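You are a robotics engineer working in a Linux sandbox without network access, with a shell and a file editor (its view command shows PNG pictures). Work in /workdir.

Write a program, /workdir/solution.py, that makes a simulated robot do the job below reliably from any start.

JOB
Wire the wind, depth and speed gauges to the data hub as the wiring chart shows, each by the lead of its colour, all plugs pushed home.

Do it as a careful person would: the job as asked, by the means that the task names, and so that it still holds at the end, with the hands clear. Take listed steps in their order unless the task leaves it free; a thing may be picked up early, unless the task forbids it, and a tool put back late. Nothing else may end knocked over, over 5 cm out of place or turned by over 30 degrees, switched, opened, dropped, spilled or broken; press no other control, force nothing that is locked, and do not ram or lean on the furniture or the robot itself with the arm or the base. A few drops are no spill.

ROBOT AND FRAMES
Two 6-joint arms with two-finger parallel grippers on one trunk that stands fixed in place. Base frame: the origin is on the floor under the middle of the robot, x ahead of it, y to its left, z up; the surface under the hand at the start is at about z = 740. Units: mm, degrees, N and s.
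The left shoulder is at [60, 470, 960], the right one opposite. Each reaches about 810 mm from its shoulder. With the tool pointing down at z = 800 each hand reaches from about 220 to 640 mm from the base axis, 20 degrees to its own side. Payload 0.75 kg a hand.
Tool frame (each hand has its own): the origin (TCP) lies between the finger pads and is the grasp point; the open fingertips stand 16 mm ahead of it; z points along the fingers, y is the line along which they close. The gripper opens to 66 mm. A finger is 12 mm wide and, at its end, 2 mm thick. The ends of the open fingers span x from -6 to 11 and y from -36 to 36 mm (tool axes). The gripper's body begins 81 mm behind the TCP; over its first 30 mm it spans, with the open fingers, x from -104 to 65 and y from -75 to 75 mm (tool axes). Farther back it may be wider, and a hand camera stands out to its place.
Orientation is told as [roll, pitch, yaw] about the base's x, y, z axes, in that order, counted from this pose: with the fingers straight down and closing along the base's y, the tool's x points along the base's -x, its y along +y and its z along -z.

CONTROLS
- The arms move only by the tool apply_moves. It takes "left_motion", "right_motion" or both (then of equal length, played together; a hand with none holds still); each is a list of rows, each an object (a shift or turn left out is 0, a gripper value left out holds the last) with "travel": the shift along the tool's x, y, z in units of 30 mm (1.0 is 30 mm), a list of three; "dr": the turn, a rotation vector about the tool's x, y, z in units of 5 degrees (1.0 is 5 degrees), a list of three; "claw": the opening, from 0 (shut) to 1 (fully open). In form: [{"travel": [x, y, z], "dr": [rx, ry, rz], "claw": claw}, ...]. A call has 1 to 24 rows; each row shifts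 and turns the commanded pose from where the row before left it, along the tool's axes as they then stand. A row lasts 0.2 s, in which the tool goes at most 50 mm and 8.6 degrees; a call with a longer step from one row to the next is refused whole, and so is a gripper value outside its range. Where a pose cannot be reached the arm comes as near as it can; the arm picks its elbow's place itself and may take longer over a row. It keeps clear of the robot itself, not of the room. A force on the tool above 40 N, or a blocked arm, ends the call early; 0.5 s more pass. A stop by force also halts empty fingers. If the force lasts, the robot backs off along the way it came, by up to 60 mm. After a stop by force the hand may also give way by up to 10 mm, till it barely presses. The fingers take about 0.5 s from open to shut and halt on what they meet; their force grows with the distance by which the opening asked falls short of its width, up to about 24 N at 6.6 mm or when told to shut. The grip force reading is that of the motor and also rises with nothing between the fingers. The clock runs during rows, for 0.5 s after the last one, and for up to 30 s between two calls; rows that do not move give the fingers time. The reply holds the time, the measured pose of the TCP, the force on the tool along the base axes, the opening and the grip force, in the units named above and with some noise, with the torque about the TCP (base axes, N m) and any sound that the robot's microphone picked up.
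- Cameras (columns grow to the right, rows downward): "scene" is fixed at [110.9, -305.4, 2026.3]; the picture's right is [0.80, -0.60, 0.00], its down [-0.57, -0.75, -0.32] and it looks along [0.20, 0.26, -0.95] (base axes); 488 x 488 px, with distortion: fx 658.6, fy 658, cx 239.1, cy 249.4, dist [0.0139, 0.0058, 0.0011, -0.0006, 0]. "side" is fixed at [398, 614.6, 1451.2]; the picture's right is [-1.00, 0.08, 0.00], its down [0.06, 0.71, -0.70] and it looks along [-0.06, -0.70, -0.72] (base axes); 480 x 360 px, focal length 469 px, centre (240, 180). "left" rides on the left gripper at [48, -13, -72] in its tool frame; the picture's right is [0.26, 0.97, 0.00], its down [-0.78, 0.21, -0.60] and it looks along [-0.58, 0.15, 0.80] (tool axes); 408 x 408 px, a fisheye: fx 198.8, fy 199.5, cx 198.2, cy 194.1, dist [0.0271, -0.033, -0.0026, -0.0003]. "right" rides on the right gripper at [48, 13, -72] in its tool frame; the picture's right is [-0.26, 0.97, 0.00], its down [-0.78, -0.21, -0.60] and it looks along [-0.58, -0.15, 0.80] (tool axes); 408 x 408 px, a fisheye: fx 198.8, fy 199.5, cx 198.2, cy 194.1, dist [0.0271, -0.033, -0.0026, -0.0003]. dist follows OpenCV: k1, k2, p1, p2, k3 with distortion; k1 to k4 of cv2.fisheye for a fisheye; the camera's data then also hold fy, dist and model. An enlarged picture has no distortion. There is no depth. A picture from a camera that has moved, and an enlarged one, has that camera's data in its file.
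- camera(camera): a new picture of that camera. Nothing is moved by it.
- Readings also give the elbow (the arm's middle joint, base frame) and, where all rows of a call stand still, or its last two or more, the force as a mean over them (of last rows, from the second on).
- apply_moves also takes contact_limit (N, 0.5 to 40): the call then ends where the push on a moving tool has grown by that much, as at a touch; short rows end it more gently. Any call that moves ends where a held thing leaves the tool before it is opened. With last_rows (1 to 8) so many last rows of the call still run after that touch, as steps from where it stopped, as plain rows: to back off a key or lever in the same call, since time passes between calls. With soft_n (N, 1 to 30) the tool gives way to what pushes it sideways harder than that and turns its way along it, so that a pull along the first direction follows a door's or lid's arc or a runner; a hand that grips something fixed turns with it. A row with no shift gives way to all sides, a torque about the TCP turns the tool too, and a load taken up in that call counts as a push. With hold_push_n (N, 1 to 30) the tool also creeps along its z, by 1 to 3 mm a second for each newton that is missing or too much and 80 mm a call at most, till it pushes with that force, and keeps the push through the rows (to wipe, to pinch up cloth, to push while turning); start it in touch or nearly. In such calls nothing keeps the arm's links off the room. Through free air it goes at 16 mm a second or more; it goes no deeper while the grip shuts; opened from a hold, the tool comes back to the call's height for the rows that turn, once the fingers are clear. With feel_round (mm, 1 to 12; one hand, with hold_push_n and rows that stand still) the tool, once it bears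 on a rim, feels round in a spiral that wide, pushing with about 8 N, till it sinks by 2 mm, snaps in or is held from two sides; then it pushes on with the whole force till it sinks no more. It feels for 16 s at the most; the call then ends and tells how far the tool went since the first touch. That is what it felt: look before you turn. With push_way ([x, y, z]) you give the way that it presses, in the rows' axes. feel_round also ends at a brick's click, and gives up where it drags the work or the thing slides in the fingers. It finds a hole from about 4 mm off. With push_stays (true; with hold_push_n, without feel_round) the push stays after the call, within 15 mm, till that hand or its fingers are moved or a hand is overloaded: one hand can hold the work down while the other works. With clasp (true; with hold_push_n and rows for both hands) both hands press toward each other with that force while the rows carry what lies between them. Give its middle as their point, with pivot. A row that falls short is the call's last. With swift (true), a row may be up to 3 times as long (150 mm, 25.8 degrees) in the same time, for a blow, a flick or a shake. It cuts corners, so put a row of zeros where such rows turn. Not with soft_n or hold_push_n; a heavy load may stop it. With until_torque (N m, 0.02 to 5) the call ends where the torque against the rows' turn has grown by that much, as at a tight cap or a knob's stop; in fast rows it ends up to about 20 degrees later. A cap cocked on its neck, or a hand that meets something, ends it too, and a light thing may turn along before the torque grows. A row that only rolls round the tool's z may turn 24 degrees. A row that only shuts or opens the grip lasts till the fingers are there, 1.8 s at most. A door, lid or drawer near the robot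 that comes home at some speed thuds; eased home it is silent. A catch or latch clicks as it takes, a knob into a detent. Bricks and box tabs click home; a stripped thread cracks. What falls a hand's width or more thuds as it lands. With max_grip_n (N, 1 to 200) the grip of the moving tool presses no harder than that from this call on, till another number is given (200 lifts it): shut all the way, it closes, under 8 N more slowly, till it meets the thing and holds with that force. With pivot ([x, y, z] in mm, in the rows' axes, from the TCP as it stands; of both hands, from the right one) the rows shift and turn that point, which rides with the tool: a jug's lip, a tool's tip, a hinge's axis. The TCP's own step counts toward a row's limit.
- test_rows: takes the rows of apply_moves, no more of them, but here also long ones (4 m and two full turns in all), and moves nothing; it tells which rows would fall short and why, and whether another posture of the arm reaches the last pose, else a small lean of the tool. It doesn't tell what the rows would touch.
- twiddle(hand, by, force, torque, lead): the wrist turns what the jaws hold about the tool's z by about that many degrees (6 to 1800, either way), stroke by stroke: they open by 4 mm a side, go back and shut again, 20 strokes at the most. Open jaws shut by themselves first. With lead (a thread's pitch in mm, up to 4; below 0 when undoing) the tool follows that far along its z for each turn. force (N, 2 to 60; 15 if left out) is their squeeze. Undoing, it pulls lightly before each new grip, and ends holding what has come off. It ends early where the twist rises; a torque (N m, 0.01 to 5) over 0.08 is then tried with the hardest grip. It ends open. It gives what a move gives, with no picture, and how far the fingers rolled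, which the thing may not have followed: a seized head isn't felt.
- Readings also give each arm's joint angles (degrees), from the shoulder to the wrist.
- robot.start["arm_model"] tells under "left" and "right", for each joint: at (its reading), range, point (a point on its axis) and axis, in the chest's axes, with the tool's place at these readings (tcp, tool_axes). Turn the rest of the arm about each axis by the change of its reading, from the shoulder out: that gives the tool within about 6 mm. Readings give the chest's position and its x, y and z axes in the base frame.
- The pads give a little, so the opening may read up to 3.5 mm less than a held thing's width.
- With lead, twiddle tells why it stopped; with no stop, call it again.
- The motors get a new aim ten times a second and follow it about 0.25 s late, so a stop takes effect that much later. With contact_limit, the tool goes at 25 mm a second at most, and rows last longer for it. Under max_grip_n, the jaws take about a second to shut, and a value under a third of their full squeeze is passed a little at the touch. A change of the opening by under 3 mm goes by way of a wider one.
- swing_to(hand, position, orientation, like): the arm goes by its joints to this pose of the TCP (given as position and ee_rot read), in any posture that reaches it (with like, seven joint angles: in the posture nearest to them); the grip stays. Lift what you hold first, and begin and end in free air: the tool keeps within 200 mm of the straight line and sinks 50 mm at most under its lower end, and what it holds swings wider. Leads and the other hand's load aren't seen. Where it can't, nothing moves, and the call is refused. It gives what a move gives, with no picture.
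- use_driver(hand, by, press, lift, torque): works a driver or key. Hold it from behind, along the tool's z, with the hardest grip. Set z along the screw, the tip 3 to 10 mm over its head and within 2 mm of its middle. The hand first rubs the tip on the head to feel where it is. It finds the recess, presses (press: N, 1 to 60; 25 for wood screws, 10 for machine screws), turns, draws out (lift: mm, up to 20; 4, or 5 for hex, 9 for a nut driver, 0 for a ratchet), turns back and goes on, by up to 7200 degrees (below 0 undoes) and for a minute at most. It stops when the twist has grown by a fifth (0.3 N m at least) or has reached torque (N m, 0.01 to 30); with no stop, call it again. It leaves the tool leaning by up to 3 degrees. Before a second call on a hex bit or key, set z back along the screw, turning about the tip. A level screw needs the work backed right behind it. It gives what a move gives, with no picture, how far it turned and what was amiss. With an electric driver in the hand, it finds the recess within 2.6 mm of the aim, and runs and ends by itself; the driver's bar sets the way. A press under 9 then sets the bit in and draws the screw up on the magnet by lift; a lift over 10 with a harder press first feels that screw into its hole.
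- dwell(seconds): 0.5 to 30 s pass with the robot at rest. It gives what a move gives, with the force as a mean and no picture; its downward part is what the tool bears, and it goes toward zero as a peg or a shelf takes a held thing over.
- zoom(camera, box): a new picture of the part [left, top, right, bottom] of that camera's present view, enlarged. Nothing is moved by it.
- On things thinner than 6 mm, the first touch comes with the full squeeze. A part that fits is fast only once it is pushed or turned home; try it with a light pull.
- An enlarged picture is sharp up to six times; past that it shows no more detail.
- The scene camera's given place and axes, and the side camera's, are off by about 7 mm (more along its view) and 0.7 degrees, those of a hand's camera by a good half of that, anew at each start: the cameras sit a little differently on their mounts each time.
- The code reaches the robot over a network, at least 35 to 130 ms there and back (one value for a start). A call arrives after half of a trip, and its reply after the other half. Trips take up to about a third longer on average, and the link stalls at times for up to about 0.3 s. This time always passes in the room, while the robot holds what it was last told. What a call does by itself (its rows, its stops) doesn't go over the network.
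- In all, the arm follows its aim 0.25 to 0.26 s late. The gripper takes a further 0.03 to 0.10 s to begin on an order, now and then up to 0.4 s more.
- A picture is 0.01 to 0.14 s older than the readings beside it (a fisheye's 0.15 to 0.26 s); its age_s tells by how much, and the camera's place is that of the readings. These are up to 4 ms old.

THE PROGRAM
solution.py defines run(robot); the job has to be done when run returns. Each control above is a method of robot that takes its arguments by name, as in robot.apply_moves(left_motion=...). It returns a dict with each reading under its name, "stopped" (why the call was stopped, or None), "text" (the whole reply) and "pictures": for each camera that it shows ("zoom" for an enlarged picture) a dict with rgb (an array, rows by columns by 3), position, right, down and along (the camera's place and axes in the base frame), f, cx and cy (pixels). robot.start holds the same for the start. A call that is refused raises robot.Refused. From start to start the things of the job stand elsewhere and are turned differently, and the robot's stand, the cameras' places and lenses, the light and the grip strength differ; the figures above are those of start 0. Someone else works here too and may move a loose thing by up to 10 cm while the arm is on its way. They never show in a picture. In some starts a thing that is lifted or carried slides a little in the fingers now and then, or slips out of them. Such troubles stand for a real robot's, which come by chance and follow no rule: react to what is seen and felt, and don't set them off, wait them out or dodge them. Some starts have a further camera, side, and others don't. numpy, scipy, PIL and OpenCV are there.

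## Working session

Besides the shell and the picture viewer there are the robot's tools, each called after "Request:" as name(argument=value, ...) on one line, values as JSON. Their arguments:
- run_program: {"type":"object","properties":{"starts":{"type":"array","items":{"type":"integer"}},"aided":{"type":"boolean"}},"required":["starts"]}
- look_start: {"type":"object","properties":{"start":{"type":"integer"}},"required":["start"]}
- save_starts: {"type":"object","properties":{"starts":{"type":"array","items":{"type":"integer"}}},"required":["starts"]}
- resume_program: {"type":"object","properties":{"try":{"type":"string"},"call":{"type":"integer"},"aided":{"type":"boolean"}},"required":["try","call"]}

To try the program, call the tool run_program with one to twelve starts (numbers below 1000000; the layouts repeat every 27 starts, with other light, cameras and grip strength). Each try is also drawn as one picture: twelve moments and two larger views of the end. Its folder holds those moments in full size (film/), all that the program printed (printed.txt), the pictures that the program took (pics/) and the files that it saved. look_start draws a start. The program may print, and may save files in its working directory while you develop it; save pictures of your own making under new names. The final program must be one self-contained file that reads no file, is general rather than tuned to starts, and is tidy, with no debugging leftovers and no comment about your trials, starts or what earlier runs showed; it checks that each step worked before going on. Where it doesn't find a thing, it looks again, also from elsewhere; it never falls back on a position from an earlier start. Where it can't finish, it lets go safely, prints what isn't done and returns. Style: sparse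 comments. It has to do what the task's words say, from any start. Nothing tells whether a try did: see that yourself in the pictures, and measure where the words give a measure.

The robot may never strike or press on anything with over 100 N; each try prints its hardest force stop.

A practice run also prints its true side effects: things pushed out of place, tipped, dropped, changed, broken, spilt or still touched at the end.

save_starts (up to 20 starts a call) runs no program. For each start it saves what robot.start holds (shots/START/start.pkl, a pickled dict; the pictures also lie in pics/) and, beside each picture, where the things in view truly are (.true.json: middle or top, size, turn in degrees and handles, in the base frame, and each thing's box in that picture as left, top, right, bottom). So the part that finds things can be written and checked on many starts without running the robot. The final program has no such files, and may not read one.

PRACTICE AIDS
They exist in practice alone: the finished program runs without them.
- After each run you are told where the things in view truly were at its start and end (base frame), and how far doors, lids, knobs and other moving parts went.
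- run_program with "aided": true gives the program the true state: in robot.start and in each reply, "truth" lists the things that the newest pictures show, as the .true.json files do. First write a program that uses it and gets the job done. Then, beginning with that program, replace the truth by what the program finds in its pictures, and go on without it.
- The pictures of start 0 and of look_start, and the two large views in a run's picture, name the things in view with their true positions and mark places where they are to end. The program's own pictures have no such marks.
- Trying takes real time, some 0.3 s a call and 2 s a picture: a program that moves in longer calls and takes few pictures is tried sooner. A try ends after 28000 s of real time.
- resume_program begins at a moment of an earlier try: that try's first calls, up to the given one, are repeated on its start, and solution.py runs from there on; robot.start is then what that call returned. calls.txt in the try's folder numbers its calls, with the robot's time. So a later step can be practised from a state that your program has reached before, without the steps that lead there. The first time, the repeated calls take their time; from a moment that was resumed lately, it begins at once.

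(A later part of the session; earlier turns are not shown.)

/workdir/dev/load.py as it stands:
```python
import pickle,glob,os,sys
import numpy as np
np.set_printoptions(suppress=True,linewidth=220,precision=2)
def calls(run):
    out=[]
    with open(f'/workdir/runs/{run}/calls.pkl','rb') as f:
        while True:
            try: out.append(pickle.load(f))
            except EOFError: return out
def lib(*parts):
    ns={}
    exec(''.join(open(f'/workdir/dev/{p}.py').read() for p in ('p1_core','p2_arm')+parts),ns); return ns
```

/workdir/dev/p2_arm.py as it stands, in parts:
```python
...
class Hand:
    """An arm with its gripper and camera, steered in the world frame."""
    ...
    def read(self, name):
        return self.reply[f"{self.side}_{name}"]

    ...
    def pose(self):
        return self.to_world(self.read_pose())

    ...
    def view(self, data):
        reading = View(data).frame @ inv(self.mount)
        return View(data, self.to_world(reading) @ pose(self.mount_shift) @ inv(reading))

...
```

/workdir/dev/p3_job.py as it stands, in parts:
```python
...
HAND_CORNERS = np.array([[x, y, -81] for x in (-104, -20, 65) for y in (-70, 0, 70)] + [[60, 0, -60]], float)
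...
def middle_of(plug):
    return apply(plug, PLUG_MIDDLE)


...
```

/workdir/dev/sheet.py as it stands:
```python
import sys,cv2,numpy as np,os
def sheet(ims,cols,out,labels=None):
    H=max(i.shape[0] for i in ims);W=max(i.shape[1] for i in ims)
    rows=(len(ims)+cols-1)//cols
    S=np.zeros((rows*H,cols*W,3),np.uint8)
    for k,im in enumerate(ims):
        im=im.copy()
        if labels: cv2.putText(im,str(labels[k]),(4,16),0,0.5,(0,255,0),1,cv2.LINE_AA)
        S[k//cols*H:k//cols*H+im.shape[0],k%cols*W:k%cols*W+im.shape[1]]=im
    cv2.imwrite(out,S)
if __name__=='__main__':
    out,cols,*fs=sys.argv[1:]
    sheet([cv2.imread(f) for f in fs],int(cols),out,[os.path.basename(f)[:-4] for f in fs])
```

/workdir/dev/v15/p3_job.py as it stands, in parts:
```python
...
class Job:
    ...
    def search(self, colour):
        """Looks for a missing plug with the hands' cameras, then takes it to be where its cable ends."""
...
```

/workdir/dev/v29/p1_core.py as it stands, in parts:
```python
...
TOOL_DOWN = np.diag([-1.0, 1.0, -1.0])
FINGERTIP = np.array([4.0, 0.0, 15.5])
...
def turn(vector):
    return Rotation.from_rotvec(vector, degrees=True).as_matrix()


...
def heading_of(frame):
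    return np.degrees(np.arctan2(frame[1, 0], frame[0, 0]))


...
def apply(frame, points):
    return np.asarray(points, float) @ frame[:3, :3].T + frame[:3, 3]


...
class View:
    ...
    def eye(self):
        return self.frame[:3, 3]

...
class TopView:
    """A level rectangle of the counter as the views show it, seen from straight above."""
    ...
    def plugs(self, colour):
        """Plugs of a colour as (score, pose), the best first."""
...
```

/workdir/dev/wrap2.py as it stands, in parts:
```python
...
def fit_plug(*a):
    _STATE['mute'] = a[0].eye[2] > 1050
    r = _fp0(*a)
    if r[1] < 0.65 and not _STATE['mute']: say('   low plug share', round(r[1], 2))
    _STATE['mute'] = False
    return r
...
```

```bash
cd /workdir && cat > tmp/body.py <<'E'
import sys; sys.path.insert(0,'dev')
from load import *
import glob
L=lib('p3_job'); globals().update(L)
rows=[]
for r in sorted(glob.glob('runs/0[123]*')):
    try: c=calls(r.split('/')[1])
    except Exception as e: continue
    for i,x in enumerate(c):
        if x[0]=='apply_moves':
            s='left' if 'left_motion' in x[1] else 'right'
            d=x[2]; T=pose(d[s+'_position'],Rotation.from_euler('xyz',d[s+'_ee_rot'],degrees=True).as_matrix()@TOOL_DOWN)
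            k=apply(T,HAND_CORNERS); rr=np.linalg.norm(k[:,:2],axis=1)
            rows.append((np.linalg.norm(d[s+'_elbow'][:2]),rr.min(),k[:,0].min(),'body' in d['text'],r[5:],i,s,d[s+'_position'],d[s+'_ee_rot'],d[s+'_elbow'],d[s+'_joint angles']))
pickle.dump(rows,open('tmp/body.pkl','wb'))
for key in (0,1):
    print('--',key); seen=set(); n=0
    for r in sorted(rows,key=lambda r:r[key]):
        if (r[4],r[5]//8,r[3]) in seen: continue
        seen.add((r[4],r[5]//8,r[3])); n+=1
        print(f"{r[0]:.0f} {r[1]:.0f} {r[2]:.0f}",*r[3:])
        if n>22: break
E
python3 tmp/body.py
```

```text
-- 0
207 24 -12 True 015_start6 339 left [75.5, -84.2, 855.1] [1.4, -15.0, 2.9] [42.8, 202.1, 1106.0] [93.7, 50.2, 0.0, 51.1, -14.9, 82.2, 99.1]
207 24 -12 False 015_start6 340 left [75.5, -84.2, 855.0] [1.4, -15.1, 2.8] [43.1, 202.1, 1106.9] [93.7, 50.2, 0.0, 51.1, -14.9, 82.2, 99.2]
211 25 -28 True 015_start6 367 left [40.7, -85.2, 853.7] [1.2, -0.1, -2.7] [50.9, 205.0, 1112.0] [92.0, 49.0, 0.0, 52.2, -0.1, 80.0, 89.3]
211 25 -28 False 015_start6 368 left [40.7, -85.2, 853.7] [1.2, -0.2, -2.7] [50.9, 205.0, 1112.0] [92.0, 49.0, 0.0, 52.2, -0.1, 79.9, 89.3]
211 21 9 True 015_start6 330 left [95.8, -87.0, 855.0] [1.1, -14.9, -3.1] [52.0, 204.9, 1112.0] [91.6, 48.9, 0.0, 53.5, -15.2, 78.8, 91.7]
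211 21 8 False 015_start6 331 left [95.7, -87.0, 855.0] [1.1, -15.0, -3.2] [52.0, 204.9, 1112.0] [91.7, 48.9, 0.0, 53.5, -15.3, 78.7, 91.7]
212 23 -6 True 015_start6 358 left [62.4, -87.2, 853.5] [1.2, -0.2, 3.1] [61.0, 203.0, 1110.1] [89.8, 49.5, 0.0, 51.3, -0.1, 80.4, 92.8]
212 23 -6 False 015_start6 359 left [62.4, -87.1, 853.6] [1.2, -0.2, 3.1] [61.0, 203.0, 1110.1] [89.8, 49.5, 0.0, 51.3, -0.1, 80.4, 92.8]
212 23 -6 False 015_start6 360 left [62.4, -87.1, 853.6] [1.2, -0.2, 3.1] [61.0, 203.0, 1110.1] [89.8, 49.5, 0.0, 51.4, -0.1, 80.3, 92.8]
213 35 28 True 015_start6 321 left [115.9, -84.6, 854.8] [0.8, -15.1, 2.9] [62.0, 204.0, 1109.9] [89.6, 49.4, 0.0, 52.7, -15.3, 79.8, 95.5]
213 35 28 False 015_start6 322 left [115.9, -84.6, 854.8] [0.8, -15.2, 2.9] [62.0, 204.0, 1109.9] [89.6, 49.4, 0.0, 52.7, -15.3, 79.8, 95.5]
220 78 69 True 015_start6 303 left [156.8, -85.6, 854.5] [1.2, -15.1, -3.2] [80.7, 205.1, 1112.2] [85.4, 49.0, 0.0, 53.4, -15.4, 77.2, 85.7]
220 78 69 False 015_start6 304 left [156.8, -85.6, 854.5] [1.2, -15.1, -3.2] [80.7, 205.1, 1112.2] [85.4, 49.0, 0.0, 53.4, -15.5, 77.2, 85.7]
220 113 112 True 015_start6 284 left [199.1, -83.7, 816.7] [1.3, -15.0, 2.9] [103.0, 194.9, 1088.0] [81.1, 54.1, 0.0, 51.0, -15.5, 75.2, 88.2]
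220 113 112 False 015_start6 286 left [199.1, -83.7, 816.4] [1.3, -15.0, 2.9] [103.0, 194.9, 1088.0] [81.1, 54.1, 0.0, 51.0, -15.5, 75.2, 88.2]
221 91 88 True 015_start6 294 left [175.3, -85.9, 854.4] [0.9, -14.7, 2.8] [91.0, 201.0, 1103.1] [83.4, 50.9, 0.0, 49.8, -15.0, 79.6, 89.0]
221 91 88 False 015_start6 295 left [175.3, -85.9, 854.4] [0.9, -14.8, 2.7] [91.0, 201.0, 1103.1] [83.4, 50.9, 0.0, 49.8, -15.0, 79.6, 89.0]
221 91 88 False 015_start6 296 left [175.3, -85.9, 854.3] [0.9, -14.8, 2.7] [91.0, 201.0, 1103.1] [83.4, 50.9, 0.0, 49.8, -15.1, 79.6, 89.0]
223 130 128 False 015_start6 274 left [215.7, -83.5, 805.3] [1.3, -14.7, 3.1] [112.0, 193.1, 1079.1] [79.4, 55.9, 0.0, 49.6, -15.3, 74.4, 86.7]
227 75 72 True 015_start6 312 left [140.8, -83.9, 852.9] [1.3, 0.1, 3.1] [99.1, 204.0, 1106.0] [81.7, 50.3, 0.0, 49.8, 0.0, 81.1, 84.8]
227 75 72 False 015_start6 313 left [140.8, -83.9, 852.9] [1.3, 0.1, 3.1] [99.1, 204.0, 1106.0] [81.7, 50.3, 0.0, 49.9, 0.0, 81.1, 84.8]
227 159 151 False 015_start6 263 left [237.0, -92.2, 781.6] [-0.5, -14.2, -2.6] [123.9, 190.0, 1066.0] [77.1, 58.5, 0.0, 49.0, -14.5, 68.8, 79.2]
227 159 151 True 015_start6 264 left [237.3, -94.1, 781.6] [-0.9, -14.2, -2.6] [123.9, 190.0, 1066.0] [77.1, 58.6, 0.0, 49.0, -14.5, 68.3, 79.2]
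-- 1
217 21 9 False 015_start6 333 left [96.9, -84.7, 902.8] [2.0, -15.2, -3.5] [53.1, 210.1, 1120.9] [91.6, 47.0, 0.0, 48.0, -15.2, 86.8, 89.4]
211 21 9 True 015_start6 330 left [95.8, -87.0, 855.0] [1.1, -14.9, -3.1] [52.0, 204.9, 1112.0] [91.6, 48.9, 0.0, 53.5, -15.2, 78.8, 91.7]
271 22 4 False 015_start6 366 left [71.1, -21.9, 903.3] [0.9, 0.3, -2.3] [65.1, 263.1, 1185.0] [88.6, 31.3, 0.0, 74.7, 0.3, 74.9, 86.2]
212 23 -11 False 015_start6 342 left [76.2, -83.1, 900.5] [1.9, -14.9, 2.6] [44.2, 207.0, 1114.9] [93.5, 48.3, 0.0, 45.8, -14.6, 89.4, 96.9]
212 23 -6 False 015_start6 359 left [62.4, -87.1, 853.6] [1.2, -0.2, 3.1] [61.0, 203.0, 1110.1] [89.8, 49.5, 0.0, 51.3, -0.1, 80.4, 92.8]
212 23 -6 True 015_start6 358 left [62.4, -87.2, 853.5] [1.2, -0.2, 3.1] [61.0, 203.0, 1110.1] [89.8, 49.5, 0.0, 51.3, -0.1, 80.4, 92.8]
207 24 -12 True 015_start6 339 left [75.5, -84.2, 855.1] [1.4, -15.0, 2.9] [42.8, 202.1, 1106.0] [93.7, 50.2, 0.0, 51.1, -14.9, 82.2, 99.1]
211 25 -28 True 015_start6 367 left [40.7, -85.2, 853.7] [1.2, -0.1, -2.7] [50.9, 205.0, 1112.0] [92.0, 49.0, 0.0, 52.2, -0.1, 80.0, 89.3]
211 25 -28 False 015_start6 368 left [40.7, -85.2, 853.7] [1.2, -0.2, -2.7] [50.9, 205.0, 1112.0] [92.0, 49.0, 0.0, 52.2, -0.1, 79.9, 89.3]
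213 35 28 False 015_start6 322 left [115.9, -84.6, 854.8] [0.8, -15.2, 2.9] [62.0, 204.0, 1109.9] [89.6, 49.4, 0.0, 52.7, -15.3, 79.8, 95.5]
213 35 28 True 015_start6 321 left [115.9, -84.6, 854.8] [0.8, -15.1, 2.9] [62.0, 204.0, 1109.9] [89.6, 49.4, 0.0, 52.7, -15.3, 79.8, 95.5]
227 75 72 True 015_start6 312 left [140.8, -83.9, 852.9] [1.3, 0.1, 3.1] [99.1, 204.0, 1106.0] [81.7, 50.3, 0.0, 49.8, 0.0, 81.1, 84.8]
227 75 72 False 015_start6 313 left [140.8, -83.9, 852.9] [1.3, 0.1, 3.1] [99.1, 204.0, 1106.0] [81.7, 50.3, 0.0, 49.9, 0.0, 81.1, 84.8]
220 78 69 True 015_start6 303 left [156.8, -85.6, 854.5] [1.2, -15.1, -3.2] [80.7, 205.1, 1112.2] [85.4, 49.0, 0.0, 53.4, -15.4, 77.2, 85.7]
220 78 69 False 015_start6 304 left [156.8, -85.6, 854.5] [1.2, -15.1, -3.2] [80.7, 205.1, 1112.2] [85.4, 49.0, 0.0, 53.4, -15.5, 77.2, 85.7]
242 84 77 False 015_start6 302 left [162.8, -62.7, 892.9] [1.6, -14.1, -3.2] [85.0, 227.0, 1145.1] [84.2, 41.6, 0.0, 59.5, -14.4, 78.6, 84.0]
221 91 88 False 015_start6 295 left [175.3, -85.9, 854.4] [0.9, -14.8, 2.7] [91.0, 201.0, 1103.1] [83.4, 50.9, 0.0, 49.8, -15.0, 79.6, 89.0]
221 91 88 True 015_start6 294 left [175.3, -85.9, 854.4] [0.9, -14.7, 2.8] [91.0, 201.0, 1103.1] [83.4, 50.9, 0.0, 49.8, -15.0, 79.6, 89.0]
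220 113 112 True 015_start6 284 left [199.1, -83.7, 816.7] [1.3, -15.0, 2.9] [103.0, 194.9, 1088.0] [81.1, 54.1, 0.0, 51.0, -15.5, 75.2, 88.2]
220 113 112 False 015_start6 286 left [199.1, -83.7, 816.4] [1.3, -15.0, 2.9] [103.0, 194.9, 1088.0] [81.1, 54.1, 0.0, 51.0, -15.5, 75.2, 88.2]
391 120 109 False 030_start6 290 right [224.3, -93.9, 1137.8] [-13.4, -30.2, 24.1] [72.8, -384.0, 1252.9] [81.6, 5.4, 0.0, 74.5, -32.6, 94.7, 56.8]
392 121 108 False 030_start6 229 right [224.0, -95.9, 1135.8] [-13.7, -29.4, 24.6] [73.0, -384.9, 1253.0] [81.4, 5.1, 0.0, 75.0, -32.1, 94.8, 56.1]
389 127 120 False 029_start117 222 right [228.0, -100.6, 1138.9] [-9.8, -30.3, 13.9] [75.1, -382.1, 1253.1] [80.5, 5.7, 0.0, 73.5, -31.8, 96.8, 64.2]
```

```bash
cd /workdir && python3 - <<'E'
import pickle
rows=pickle.load(open('tmp/body.pkl','rb'))
for key in (0,1):
    print('--',key); seen=set(); n=0
    for r in sorted(rows,key=lambda r:r[key]):
        if r[7][2]>900 or (r[4],r[3]) in seen: continue
        seen.add((r[4],r[3])); n+=1
        print(f"{r[0]:.0f} {r[1]:.0f} {r[2]:.0f}",*r[3:])
        if n>20: break
E
python3 dev/sheet.py tmp/b.png 4 runs/031_start0/pics/000_scene.png runs/029_start23/pics/000_scene.png runs/030_start1/pics/000_scene.png runs/015_start6/pics/000_scene.png
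```

```text
-- 0
207 24 -12 True 015_start6 339 left [75.5, -84.2, 855.1] [1.4, -15.0, 2.9] [42.8, 202.1, 1106.0] [93.7, 50.2, 0.0, 51.1, -14.9, 82.2, 99.1]
207 24 -12 False 015_start6 340 left [75.5, -84.2, 855.0] [1.4, -15.1, 2.8] [43.1, 202.1, 1106.9] [93.7, 50.2, 0.0, 51.1, -14.9, 82.2, 99.2]
241 207 171 False 028_start17 225 left [288.5, -117.0, 761.6] [0.6, -25.6, -37.3] [141.1, 195.0, 1066.8] [73.5, 58.3, 0.0, 56.3, -21.1, 46.6, 48.3]
242 220 202 False 015_start9 191 left [292.2, -107.4, 760.1] [-3.4, -14.2, -5.9] [154.1, 186.0, 1025.0] [71.8, 66.5, 0.0, 37.2, -12.4, 67.7, 69.2]
242 221 181 False 028_start18 282 left [295.3, -121.0, 755.7] [-0.6, -22.3, -34.0] [149.2, 190.1, 1047.0] [72.4, 62.3, 0.0, 48.4, -16.6, 52.3, 46.4]
244 203 177 False 027_start10 48 right [283.1, 148.7, 770.6] [-2.1, -24.5, 64.0] [151.0, -192.1, 1049.1] [71.8, 61.8, 0.0, 47.0, -7.3, 47.4, 12.0]
245 186 175 False 015_start11 247 right [270.0, -6.4, 758.9] [0.5, -25.4, -73.2] [153.9, -191.0, 1044.0] [71.4, 62.8, 0.0, 47.7, -14.8, 90.3, 147.1]
246 182 169 False 030_start6 554 left [273.9, -42.7, 762.0] [0.7, -13.5, 53.2] [155.1, 191.1, 1041.0] [71.2, 63.3, 0.0, 43.2, -10.8, 81.9, 126.7]
248 261 236 False 028_start21 482 left [340.6, -97.5, 755.9] [-0.5, -25.5, -10.5] [159.9, 189.0, 1028.0] [70.3, 65.9, 0.0, 41.8, -24.8, 60.8, 69.7]
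248 179 168 False 029_start22 189 left [269.8, -29.2, 757.3] [2.3, -14.4, 56.7] [155.9, 193.0, 1048.0] [70.8, 62.1, 0.0, 46.8, -10.0, 81.9, 130.1]
253 202 191 False 030_start1 956 right [285.7, 3.2, 766.3] [-2.3, -22.6, -69.7] [164.9, -191.9, 1032.9] [69.3, 65.0, 0.0, 40.9, -12.8, 92.9, 140.9]
255 195 192 False 014_start0 228 left [262.6, -16.6, 757.9] [1.0, -15.7, 91.5] [165.1, 194.9, 1044.1] [69.0, 62.8, 0.0, 45.5, -4.3, 86.8, 161.4]
258 172 172 False 027_start4 235 left [286.1, 19.1, 757.7] [-0.8, -22.1, 45.5] [147.9, 211.0, 1097.1] [71.2, 52.1, 0.0, 68.8, -21.4, 69.9, 125.7]
258 171 165 False 031_start0 456 right [265.4, 13.3, 758.9] [0.1, -11.7, -59.9] [153.8, -206.9, 1084.0] [70.4, 54.8, 0.0, 60.8, -9.4, 72.1, 133.8]
258 223 201 False 028_start15 49 right [307.0, 141.8, 758.7] [2.7, -24.7, 57.7] [168.0, -195.9, 1043.0] [68.6, 63.0, 0.0, 47.1, -2.6, 45.2, 11.6]
259 201 193 False 029_start21 237 left [295.7, -17.0, 755.1] [-0.7, -15.2, 61.0] [166.0, 199.0, 1055.1] [68.6, 60.6, 0.0, 50.4, -12.4, 78.5, 133.0]
259 165 149 True 030_start1 438 left [259.4, -36.8, 789.3] [1.4, -23.2, -21.0] [121.9, 228.9, 1137.9] [75.6, 43.1, 0.0, 80.3, -27.1, 47.2, 71.8]
259 178 175 False 029_start23 254 left [259.4, 48.7, 759.2] [-0.7, -26.3, 81.2] [155.1, 207.9, 1085.8] [70.1, 54.5, 0.0, 64.9, -12.9, 83.8, 155.2]
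261 183 183 False 029_start113 404 left [291.7, 46.9, 761.2] [-0.5, -28.0, 59.7] [155.2, 209.9, 1090.1] [70.0, 53.6, 0.0, 66.9, -21.9, 78.7, 137.6]
261 222 217 False 030_start2 375 right [319.8, -1.7, 758.5] [-3.0, -24.3, -60.9] [176.0, -193.1, 1015.0] [67.2, 68.3, 0.0, 36.1, -16.9, 93.3, 130.4]
261 230 210 False 030_start11 144 right [318.9, 104.5, 760.4] [-0.8, -15.0, 45.8] [171.9, -197.0, 1039.9] [67.7, 63.7, 0.0, 43.0, -7.3, 59.9, 24.9]
-- 1
211 21 8 False 015_start6 332 left [95.7, -87.0, 854.9] [1.1, -15.1, -3.2] [52.0, 204.9, 1112.0] [91.7, 48.9, 0.0, 53.5, -15.3, 78.7, 91.7]
211 21 9 True 015_start6 330 left [95.8, -87.0, 855.0] [1.1, -14.9, -3.1] [52.0, 204.9, 1112.0] [91.6, 48.9, 0.0, 53.5, -15.2, 78.8, 91.7]
283 152 152 False 015_start9 195 left [258.5, -21.1, 761.6] [-2.9, -16.3, -47.9] [146.9, 242.1, 1145.0] [69.1, 41.5, 0.0, 88.3, -5.5, 34.1, 24.9]
280 161 146 False 030_start1 442 left [256.8, -33.1, 867.8] [1.9, -23.5, -21.1] [114.1, 255.9, 1171.9] [76.0, 35.0, 0.0, 78.7, -24.4, 56.4, 67.1]
259 165 149 True 030_start1 438 left [259.4, -36.8, 789.3] [1.4, -23.2, -21.0] [121.9, 228.9, 1137.9] [75.6, 43.1, 0.0, 80.3, -27.1, 47.2, 71.8]
262 170 163 False 031_start0 457 right [263.9, 13.0, 810.6] [-0.3, -12.3, -59.6] [148.9, -215.8, 1106.0] [70.6, 50.3, 0.0, 59.2, -9.3, 78.9, 132.7]
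262 171 171 False 027_start4 238 left [284.4, 20.7, 784.1] [-0.2, -22.2, 44.8] [145.8, 218.0, 1110.8] [71.2, 49.2, 0.0, 69.1, -20.9, 72.8, 124.1]
311 173 166 False 015_start11 233 left [273.2, 58.2, 757.9] [-1.4, -14.5, -34.6] [151.0, 272.0, 1175.0] [65.2, 34.2, 0.0, 104.0, -12.5, 29.2, 40.7]
261 175 173 False 029_start23 242 left [256.1, 55.8, 774.7] [0.4, -27.8, 81.0] [153.0, 212.0, 1094.0] [70.1, 52.7, 0.0, 65.7, -12.6, 86.6, 154.8]
251 177 167 False 029_start22 187 left [269.1, -26.8, 769.3] [1.8, -14.0, 56.4] [155.1, 197.1, 1060.9] [70.9, 59.5, 0.0, 49.6, -10.1, 81.1, 129.9]
262 177 174 True 029_start23 239 left [258.4, 49.8, 773.1] [-0.6, -26.2, 81.5] [153.1, 212.0, 1094.1] [70.1, 52.8, 0.0, 65.4, -12.7, 85.1, 155.2]
279 179 165 False 028_start17 219 left [280.7, -73.8, 889.9] [1.3, -22.9, -40.1] [130.9, 246.9, 1157.0] [72.3, 38.6, 0.0, 67.5, -15.8, 55.9, 39.2]
246 181 168 False 030_start6 553 left [273.0, -44.0, 776.0] [0.7, -13.6, 52.2] [154.0, 192.0, 1047.0] [71.4, 62.2, 0.0, 42.7, -10.9, 83.4, 125.7]
267 181 175 True 031_start0 557 left [246.1, 54.1, 771.9] [0.5, -24.7, 91.8] [157.0, 216.1, 1098.8] [69.1, 51.7, 0.0, 67.4, -7.4, 84.6, 163.2]
264 182 182 False 029_start113 407 left [291.4, 49.2, 786.4] [0.1, -28.8, 59.5] [152.9, 215.0, 1102.1] [70.0, 51.1, 0.0, 66.8, -21.9, 82.1, 136.5]
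302 184 182 False 028_start19 226 left [287.7, -67.5, 885.1] [-2.3, -23.4, -58.2] [144.9, 265.0, 1170.3] [67.5, 35.3, 0.0, 74.6, -2.0, 46.6, 9.9]
320 184 171 False 030_start2 362 left [277.9, 58.7, 759.9] [-3.0, -14.9, -43.1] [158.0, 277.9, 1176.9] [63.0, 33.5, 0.0, 105.0, -4.9, 26.6, 23.6]
322 185 177 False 031_start20 213 right [270.2, -54.2, 807.0] [2.3, -0.2, 44.9] [159.8, -279.0, 1177.2] [62.3, 33.6, 0.0, 90.9, 2.6, 54.6, 15.8]
267 186 184 False 030_start11 430 left [274.6, 44.8, 756.7] [1.1, -23.1, 74.4] [162.1, 211.8, 1087.9] [68.5, 54.0, 0.0, 65.5, -12.9, 80.2, 147.5]
305 186 174 False 030_start9 482 left [270.2, -36.3, 788.4] [-1.0, -18.0, -120.0] [180.9, 245.0, 1128.0] [61.8, 45.5, 0.0, 74.4, 19.9, 52.9, -69.5]
280 186 184 False 029_start117 467 left [295.2, 57.1, 785.0] [0.0, -22.1, 51.2] [154.1, 234.0, 1130.0] [68.2, 44.9, 0.0, 77.4, -20.4, 70.2, 128.4]
```

View /workdir/tmp/b.png

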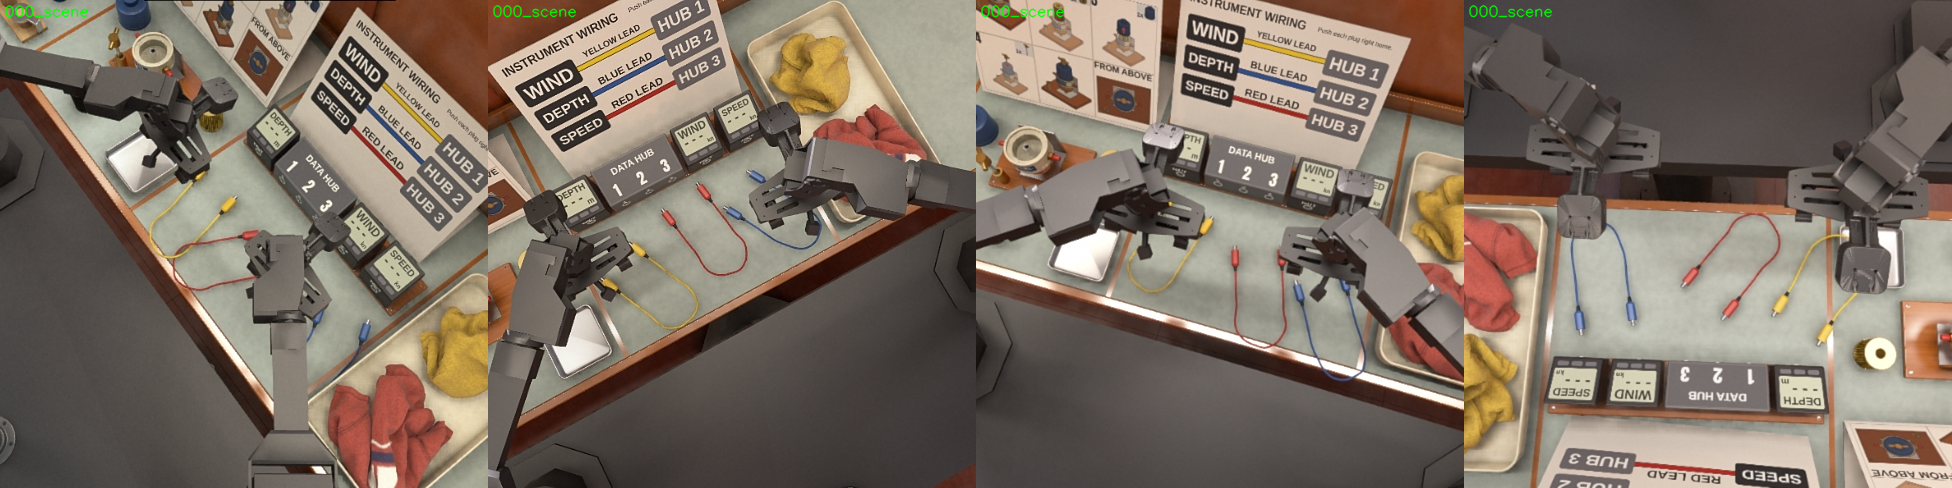

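```bash
cd /workdir && cat > tmp/tilt.py <<'E'
import sys; sys.path.insert(0,'dev')
from load import *
import cv2, time
L=lib('p3_job'); globals().update(L)
run='031_start0'
c=calls(run)
start=pickle.load(open(f'runs/{run}/start.pkl','rb'))
import re
log=open(f'runs/{run}/log.txt').read()
class R: pass
R.start=start
hands={s:Hand(R,s) for s in ('left','right')}
for s,h in hands.items():
    h.mount_shift=np.array(re.search(rf'find_fingertips {s} True \[(.*?)\]',log)[1].split(),float)
    m=re.search(rf'find_sockets {s} True shift \[(.*?)\] tilt \[(.*?)\]',log); h.shift=np.array(m[1].split(),float); h.tilt=turn(np.array(m[2].split(),float))
out=[]
for n in (207,217,228,240,285,296,359,369,380,392,467,162,181):
    z=c[n-1]; assert z[0]=='zoom'
    s=z[1]['camera']; h=hands[s]
    k=n-2
    while c[k][0]!='camera': k-=1
    look=h.view(c[k][2]['pictures'][s]); view=h.view(z[2]['pictures']['zoom'])
    h.reply=c[n-2][2]
    tip=apply(h.pose,FINGERTIP); tip[2]=748
    plug=TopView([look],pose(tip),(70,70)).plugs('yellow')
    plug=min([p for _,p in plug],key=lambda p:np.linalg.norm(middle_of(p)-tip))
    res=[]
    t=time.time()
    for dip in (0,12,24,36):
        for roll in (0,-22,22,45):
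            st=plug@pose([0,0,0],turn([0,dip,0])@turn([roll,0,0]))
            st=pose(middle_of(plug)-middle_of(st)+ (view.eye-middle_of(plug))/(view.eye[2]-748)*17*np.sin(np.radians(dip)))@st
            seen,share=fit_plug(view,'yellow',st,[4,4,3,3,3,8] if (dip,roll)==(0,0) else [4,4,3,8,6,8],(6,4,2,1,1))
            res.append((round(share,2),dip,roll,round(-np.degrees(np.arcsin(seen[2,0]))),round(np.degrees(np.arcsin(seen[2,1]))),round(heading_of(seen)),middle_of(seen).round().tolist(),seen))
    print(n,s,round(time.time()-t,1),'level',res[0][:-1])
    res.sort(key=lambda r:-r[0])
    for r in res[:5]: print('    ',r[:-1])
    out.append((view,plug))
pickle.dump([(v.__dict__,p) for v,p in out],open('tmp/tilt.pkl','wb'))
E
python3 tmp/tilt.py
```

```text
207 right 0.4 level (np.float64(0.33), 0, 0, 2, 1, -52, [457.0, -87.0, 747.0])
     (np.float64(1.0), 0, 22, 18, 17, -56, [453.0, -78.0, 753.0])
     (np.float64(1.0), 12, 0, 18, 16, -56, [453.0, -78.0, 753.0])
     (np.float64(1.0), 12, 22, 18, 16, -56, [453.0, -78.0, 753.0])
     (np.float64(1.0), 24, 0, 18, 16, -56, [453.0, -78.0, 753.0])
     (np.float64(1.0), 24, 22, 18, 16, -56, [453.0, -78.0, 753.0])
217 right 0.4 level (np.float64(0.35), 0, 0, 1, 1, -52, [457.0, -87.0, 746.0])
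     (np.float64(1.0), 0, 22, 18, 17, -56, [452.0, -78.0, 753.0])
     (np.float64(1.0), 12, 0, 18, 16, -56, [452.0, -78.0, 753.0])
     (np.float64(1.0), 12, 22, 18, 16, -56, [452.0, -78.0, 753.0])
     (np.float64(1.0), 24, 22, 18, 16, -56, [452.0, -78.0, 753.0])
     (np.float64(1.0), 24, 45, 18, 17, -56, [452.0, -78.0, 753.0])
228 left 0.4 level (np.float64(0.43), 0, 0, 5, -1, -62, [457.0, -87.0, 750.0])
     (np.float64(1.0), 0, 22, 20, 16, -57, [455.0, -82.0, 752.0])
     (np.float64(1.0), 12, 0, 20, 14, -57, [454.0, -82.0, 752.0])
     (np.float64(1.0), 12, 22, 20, 16, -57, [455.0, -82.0, 752.0])
     (np.float64(1.0), 12, 45, 20, 17, -57, [454.0, -82.0, 752.0])
     (np.float64(1.0), 24, 0, 20, 15, -57, [454.0, -82.0, 752.0])
240 left 0.4 level (np.float64(0.43), 0, 0, 4, -1, -62, [457.0, -87.0, 751.0])
     (np.float64(1.0), 0, 22, 20, 16, -57, [455.0, -82.0, 752.0])
     (np.float64(1.0), 12, 0, 20, 15, -57, [455.0, -82.0, 752.0])
     (np.float64(1.0), 12, 22, 20, 16, -57, [455.0, -82.0, 752.0])
     (np.float64(1.0), 12, 45, 20, 17, -57, [455.0, -82.0, 752.0])
     (np.float64(1.0), 24, 0, 20, 15, -57, [455.0, -82.0, 752.0])
285 right 0.4 level (np.float64(0.32), 0, 0, -1, -3, -110, [352.0, 15.0, 754.0])
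     (np.float64(0.96), 0, -22, 7, -30, -116, [352.0, 14.0, 757.0])
     (np.float64(0.96), 12, 0, 8, -26, -116, [352.0, 14.0, 758.0])
     (np.float64(0.96), 12, -22, 8, -29, -116, [352.0, 14.0, 758.0])
     (np.float64(0.96), 12, 22, 8, 35, -116, [352.0, 14.0, 758.0])
     (np.float64(0.96), 24, -22, 16, -27, -115, [352.0, 14.0, 757.0])
296 right 0.4 level (np.float64(0.56), 0, 0, -1, 0, -116, [352.0, 17.0, 751.0])
     (np.float64(0.98), 0, -22, 8, -31, -116, [352.0, 14.0, 757.0])
     (np.float64(0.98), 0, 45, 9, 47, -116, [353.0, 14.0, 757.0])
     (np.float64(0.98), 12, 0, 9, -27, -116, [352.0, 14.0, 758.0])
     (np.float64(0.98), 12, -22, 9, -30, -116, [352.0, 14.0, 758.0])
     (np.float64(0.98), 12, 45, 9, 48, -116, [352.0, 14.0, 757.0])
359 right 0.4 level (np.float64(0.15), 0, 0, 3, 0, -60, [344.0, -108.0, 744.0])
     (np.float64(0.34), 12, 45, 15, 34, -56, [342.0, -102.0, 750.0])
     (np.float64(0.33), 12, 22, 14, 32, -57, [342.0, -102.0, 750.0])
     (np.float64(0.33), 36, 22, 39, 23, -68, [345.0, -102.0, 757.0])
     (np.float64(0.33), 36, 45, 39, 24, -68, [344.0, -100.0, 759.0])
     (np.float64(0.31), 24, 22, 20, 33, -55, [341.0, -99.0, 754.0])
369 right 0.4 level (np.float64(0.16), 0, 0, 3, 0, -61, [345.0, -108.0, 744.0])
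     (np.float64(0.41), 36, 22, 33, 23, -70, [345.0, -101.0, 756.0])
     (np.float64(0.37), 36, 0, 32, 12, -74, [346.0, -101.0, 755.0])
     (np.float64(0.35), 36, 45, 39, 28, -64, [345.0, -101.0, 758.0])
     (np.float64(0.33), 12, 22, 13, 35, -58, [342.0, -101.0, 750.0])
     (np.float64(0.33), 12, 45, 13, 36, -57, [342.0, -101.0, 751.0])
380 left 0.4 level (np.float64(0.32), 0, 0, 1, -1, -80, [350.0, -110.0, 749.0])
     (np.float64(1.0), 12, 22, 27, 21, -77, [348.0, -102.0, 753.0])
     (np.float64(1.0), 12, 45, 27, 23, -77, [348.0, -102.0, 753.0])
     (np.float64(1.0), 24, 22, 27, 21, -77, [348.0, -102.0, 753.0])
     (np.float64(1.0), 24, 45, 27, 23, -77, [348.0, -102.0, 753.0])
     (np.float64(1.0), 36, 22, 27, 21, -77, [348.0, -102.0, 753.0])
392 left 0.4 level (np.float64(0.31), 0, 0, 1, 0, -81, [350.0, -110.0, 749.0])
     (np.float64(1.0), 12, 22, 27, 21, -77, [348.0, -102.0, 753.0])
     (np.float64(1.0), 12, 45, 27, 22, -77, [348.0, -102.0, 753.0])
     (np.float64(1.0), 24, 22, 27, 21, -77, [348.0, -102.0, 753.0])
     (np.float64(1.0), 24, 45, 27, 22, -77, [348.0, -102.0, 753.0])
     (np.float64(1.0), 36, 22, 27, 21, -77, [348.0, -102.0, 753.0])
467 right 0.4 level (np.float64(0.68), 0, 0, 2, 5, -81, [311.0, -15.0, 755.0])
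     (np.float64(1.0), 0, -22, -2, -35, -82, [310.0, -19.0, 750.0])
     (np.float64(1.0), 0, 45, -2, 54, -82, [310.0, -20.0, 749.0])
     (np.float64(1.0), 12, -22, -1, -35, -82, [310.0, -19.0, 750.0])
     (np.float64(1.0), 12, 45, -2, 54, -82, [310.0, -19.0, 750.0])
     (np.float64(0.86), 0, 22, -5, 42, -81, [310.0, -22.0, 747.0])
162 left 0.4 level (np.float64(1.0), 0, 0, 0, 0, 81, [427.0, 103.0, 747.0])
     (np.float64(1.0), 0, 0, 0, 0, 81, [427.0, 103.0, 747.0])
     (np.float64(1.0), 0, -22, 0, 0, 81, [427.0, 103.0, 747.0])
     (np.float64(1.0), 0, 22, 0, 1, 81, [427.0, 103.0, 747.0])
     (np.float64(1.0), 12, 0, 1, 1, 81, [427.0, 103.0, 747.0])
     (np.float64(1.0), 12, -22, 0, 0, 81, [427.0, 103.0, 747.0])
181 left 0.4 level (np.float64(1.0), 0, 0, 0, 0, 67, [365.0, 123.0, 747.0])
     (np.float64(1.0), 0, 0, 0, 0, 67, [365.0, 123.0, 747.0])
     (np.float64(1.0), 0, -22, 0, -1, 67, [365.0, 123.0, 747.0])
     (np.float64(1.0), 0, 22, 1, 1, 67, [365.0, 123.0, 747.0])
     (np.float64(1.0), 12, 0, 1, 0, 67, [365.0, 123.0, 747.0])
     (np.float64(1.0), 12, -22, 0, 0, 67, [365.0, 123.0, 747.0])
```

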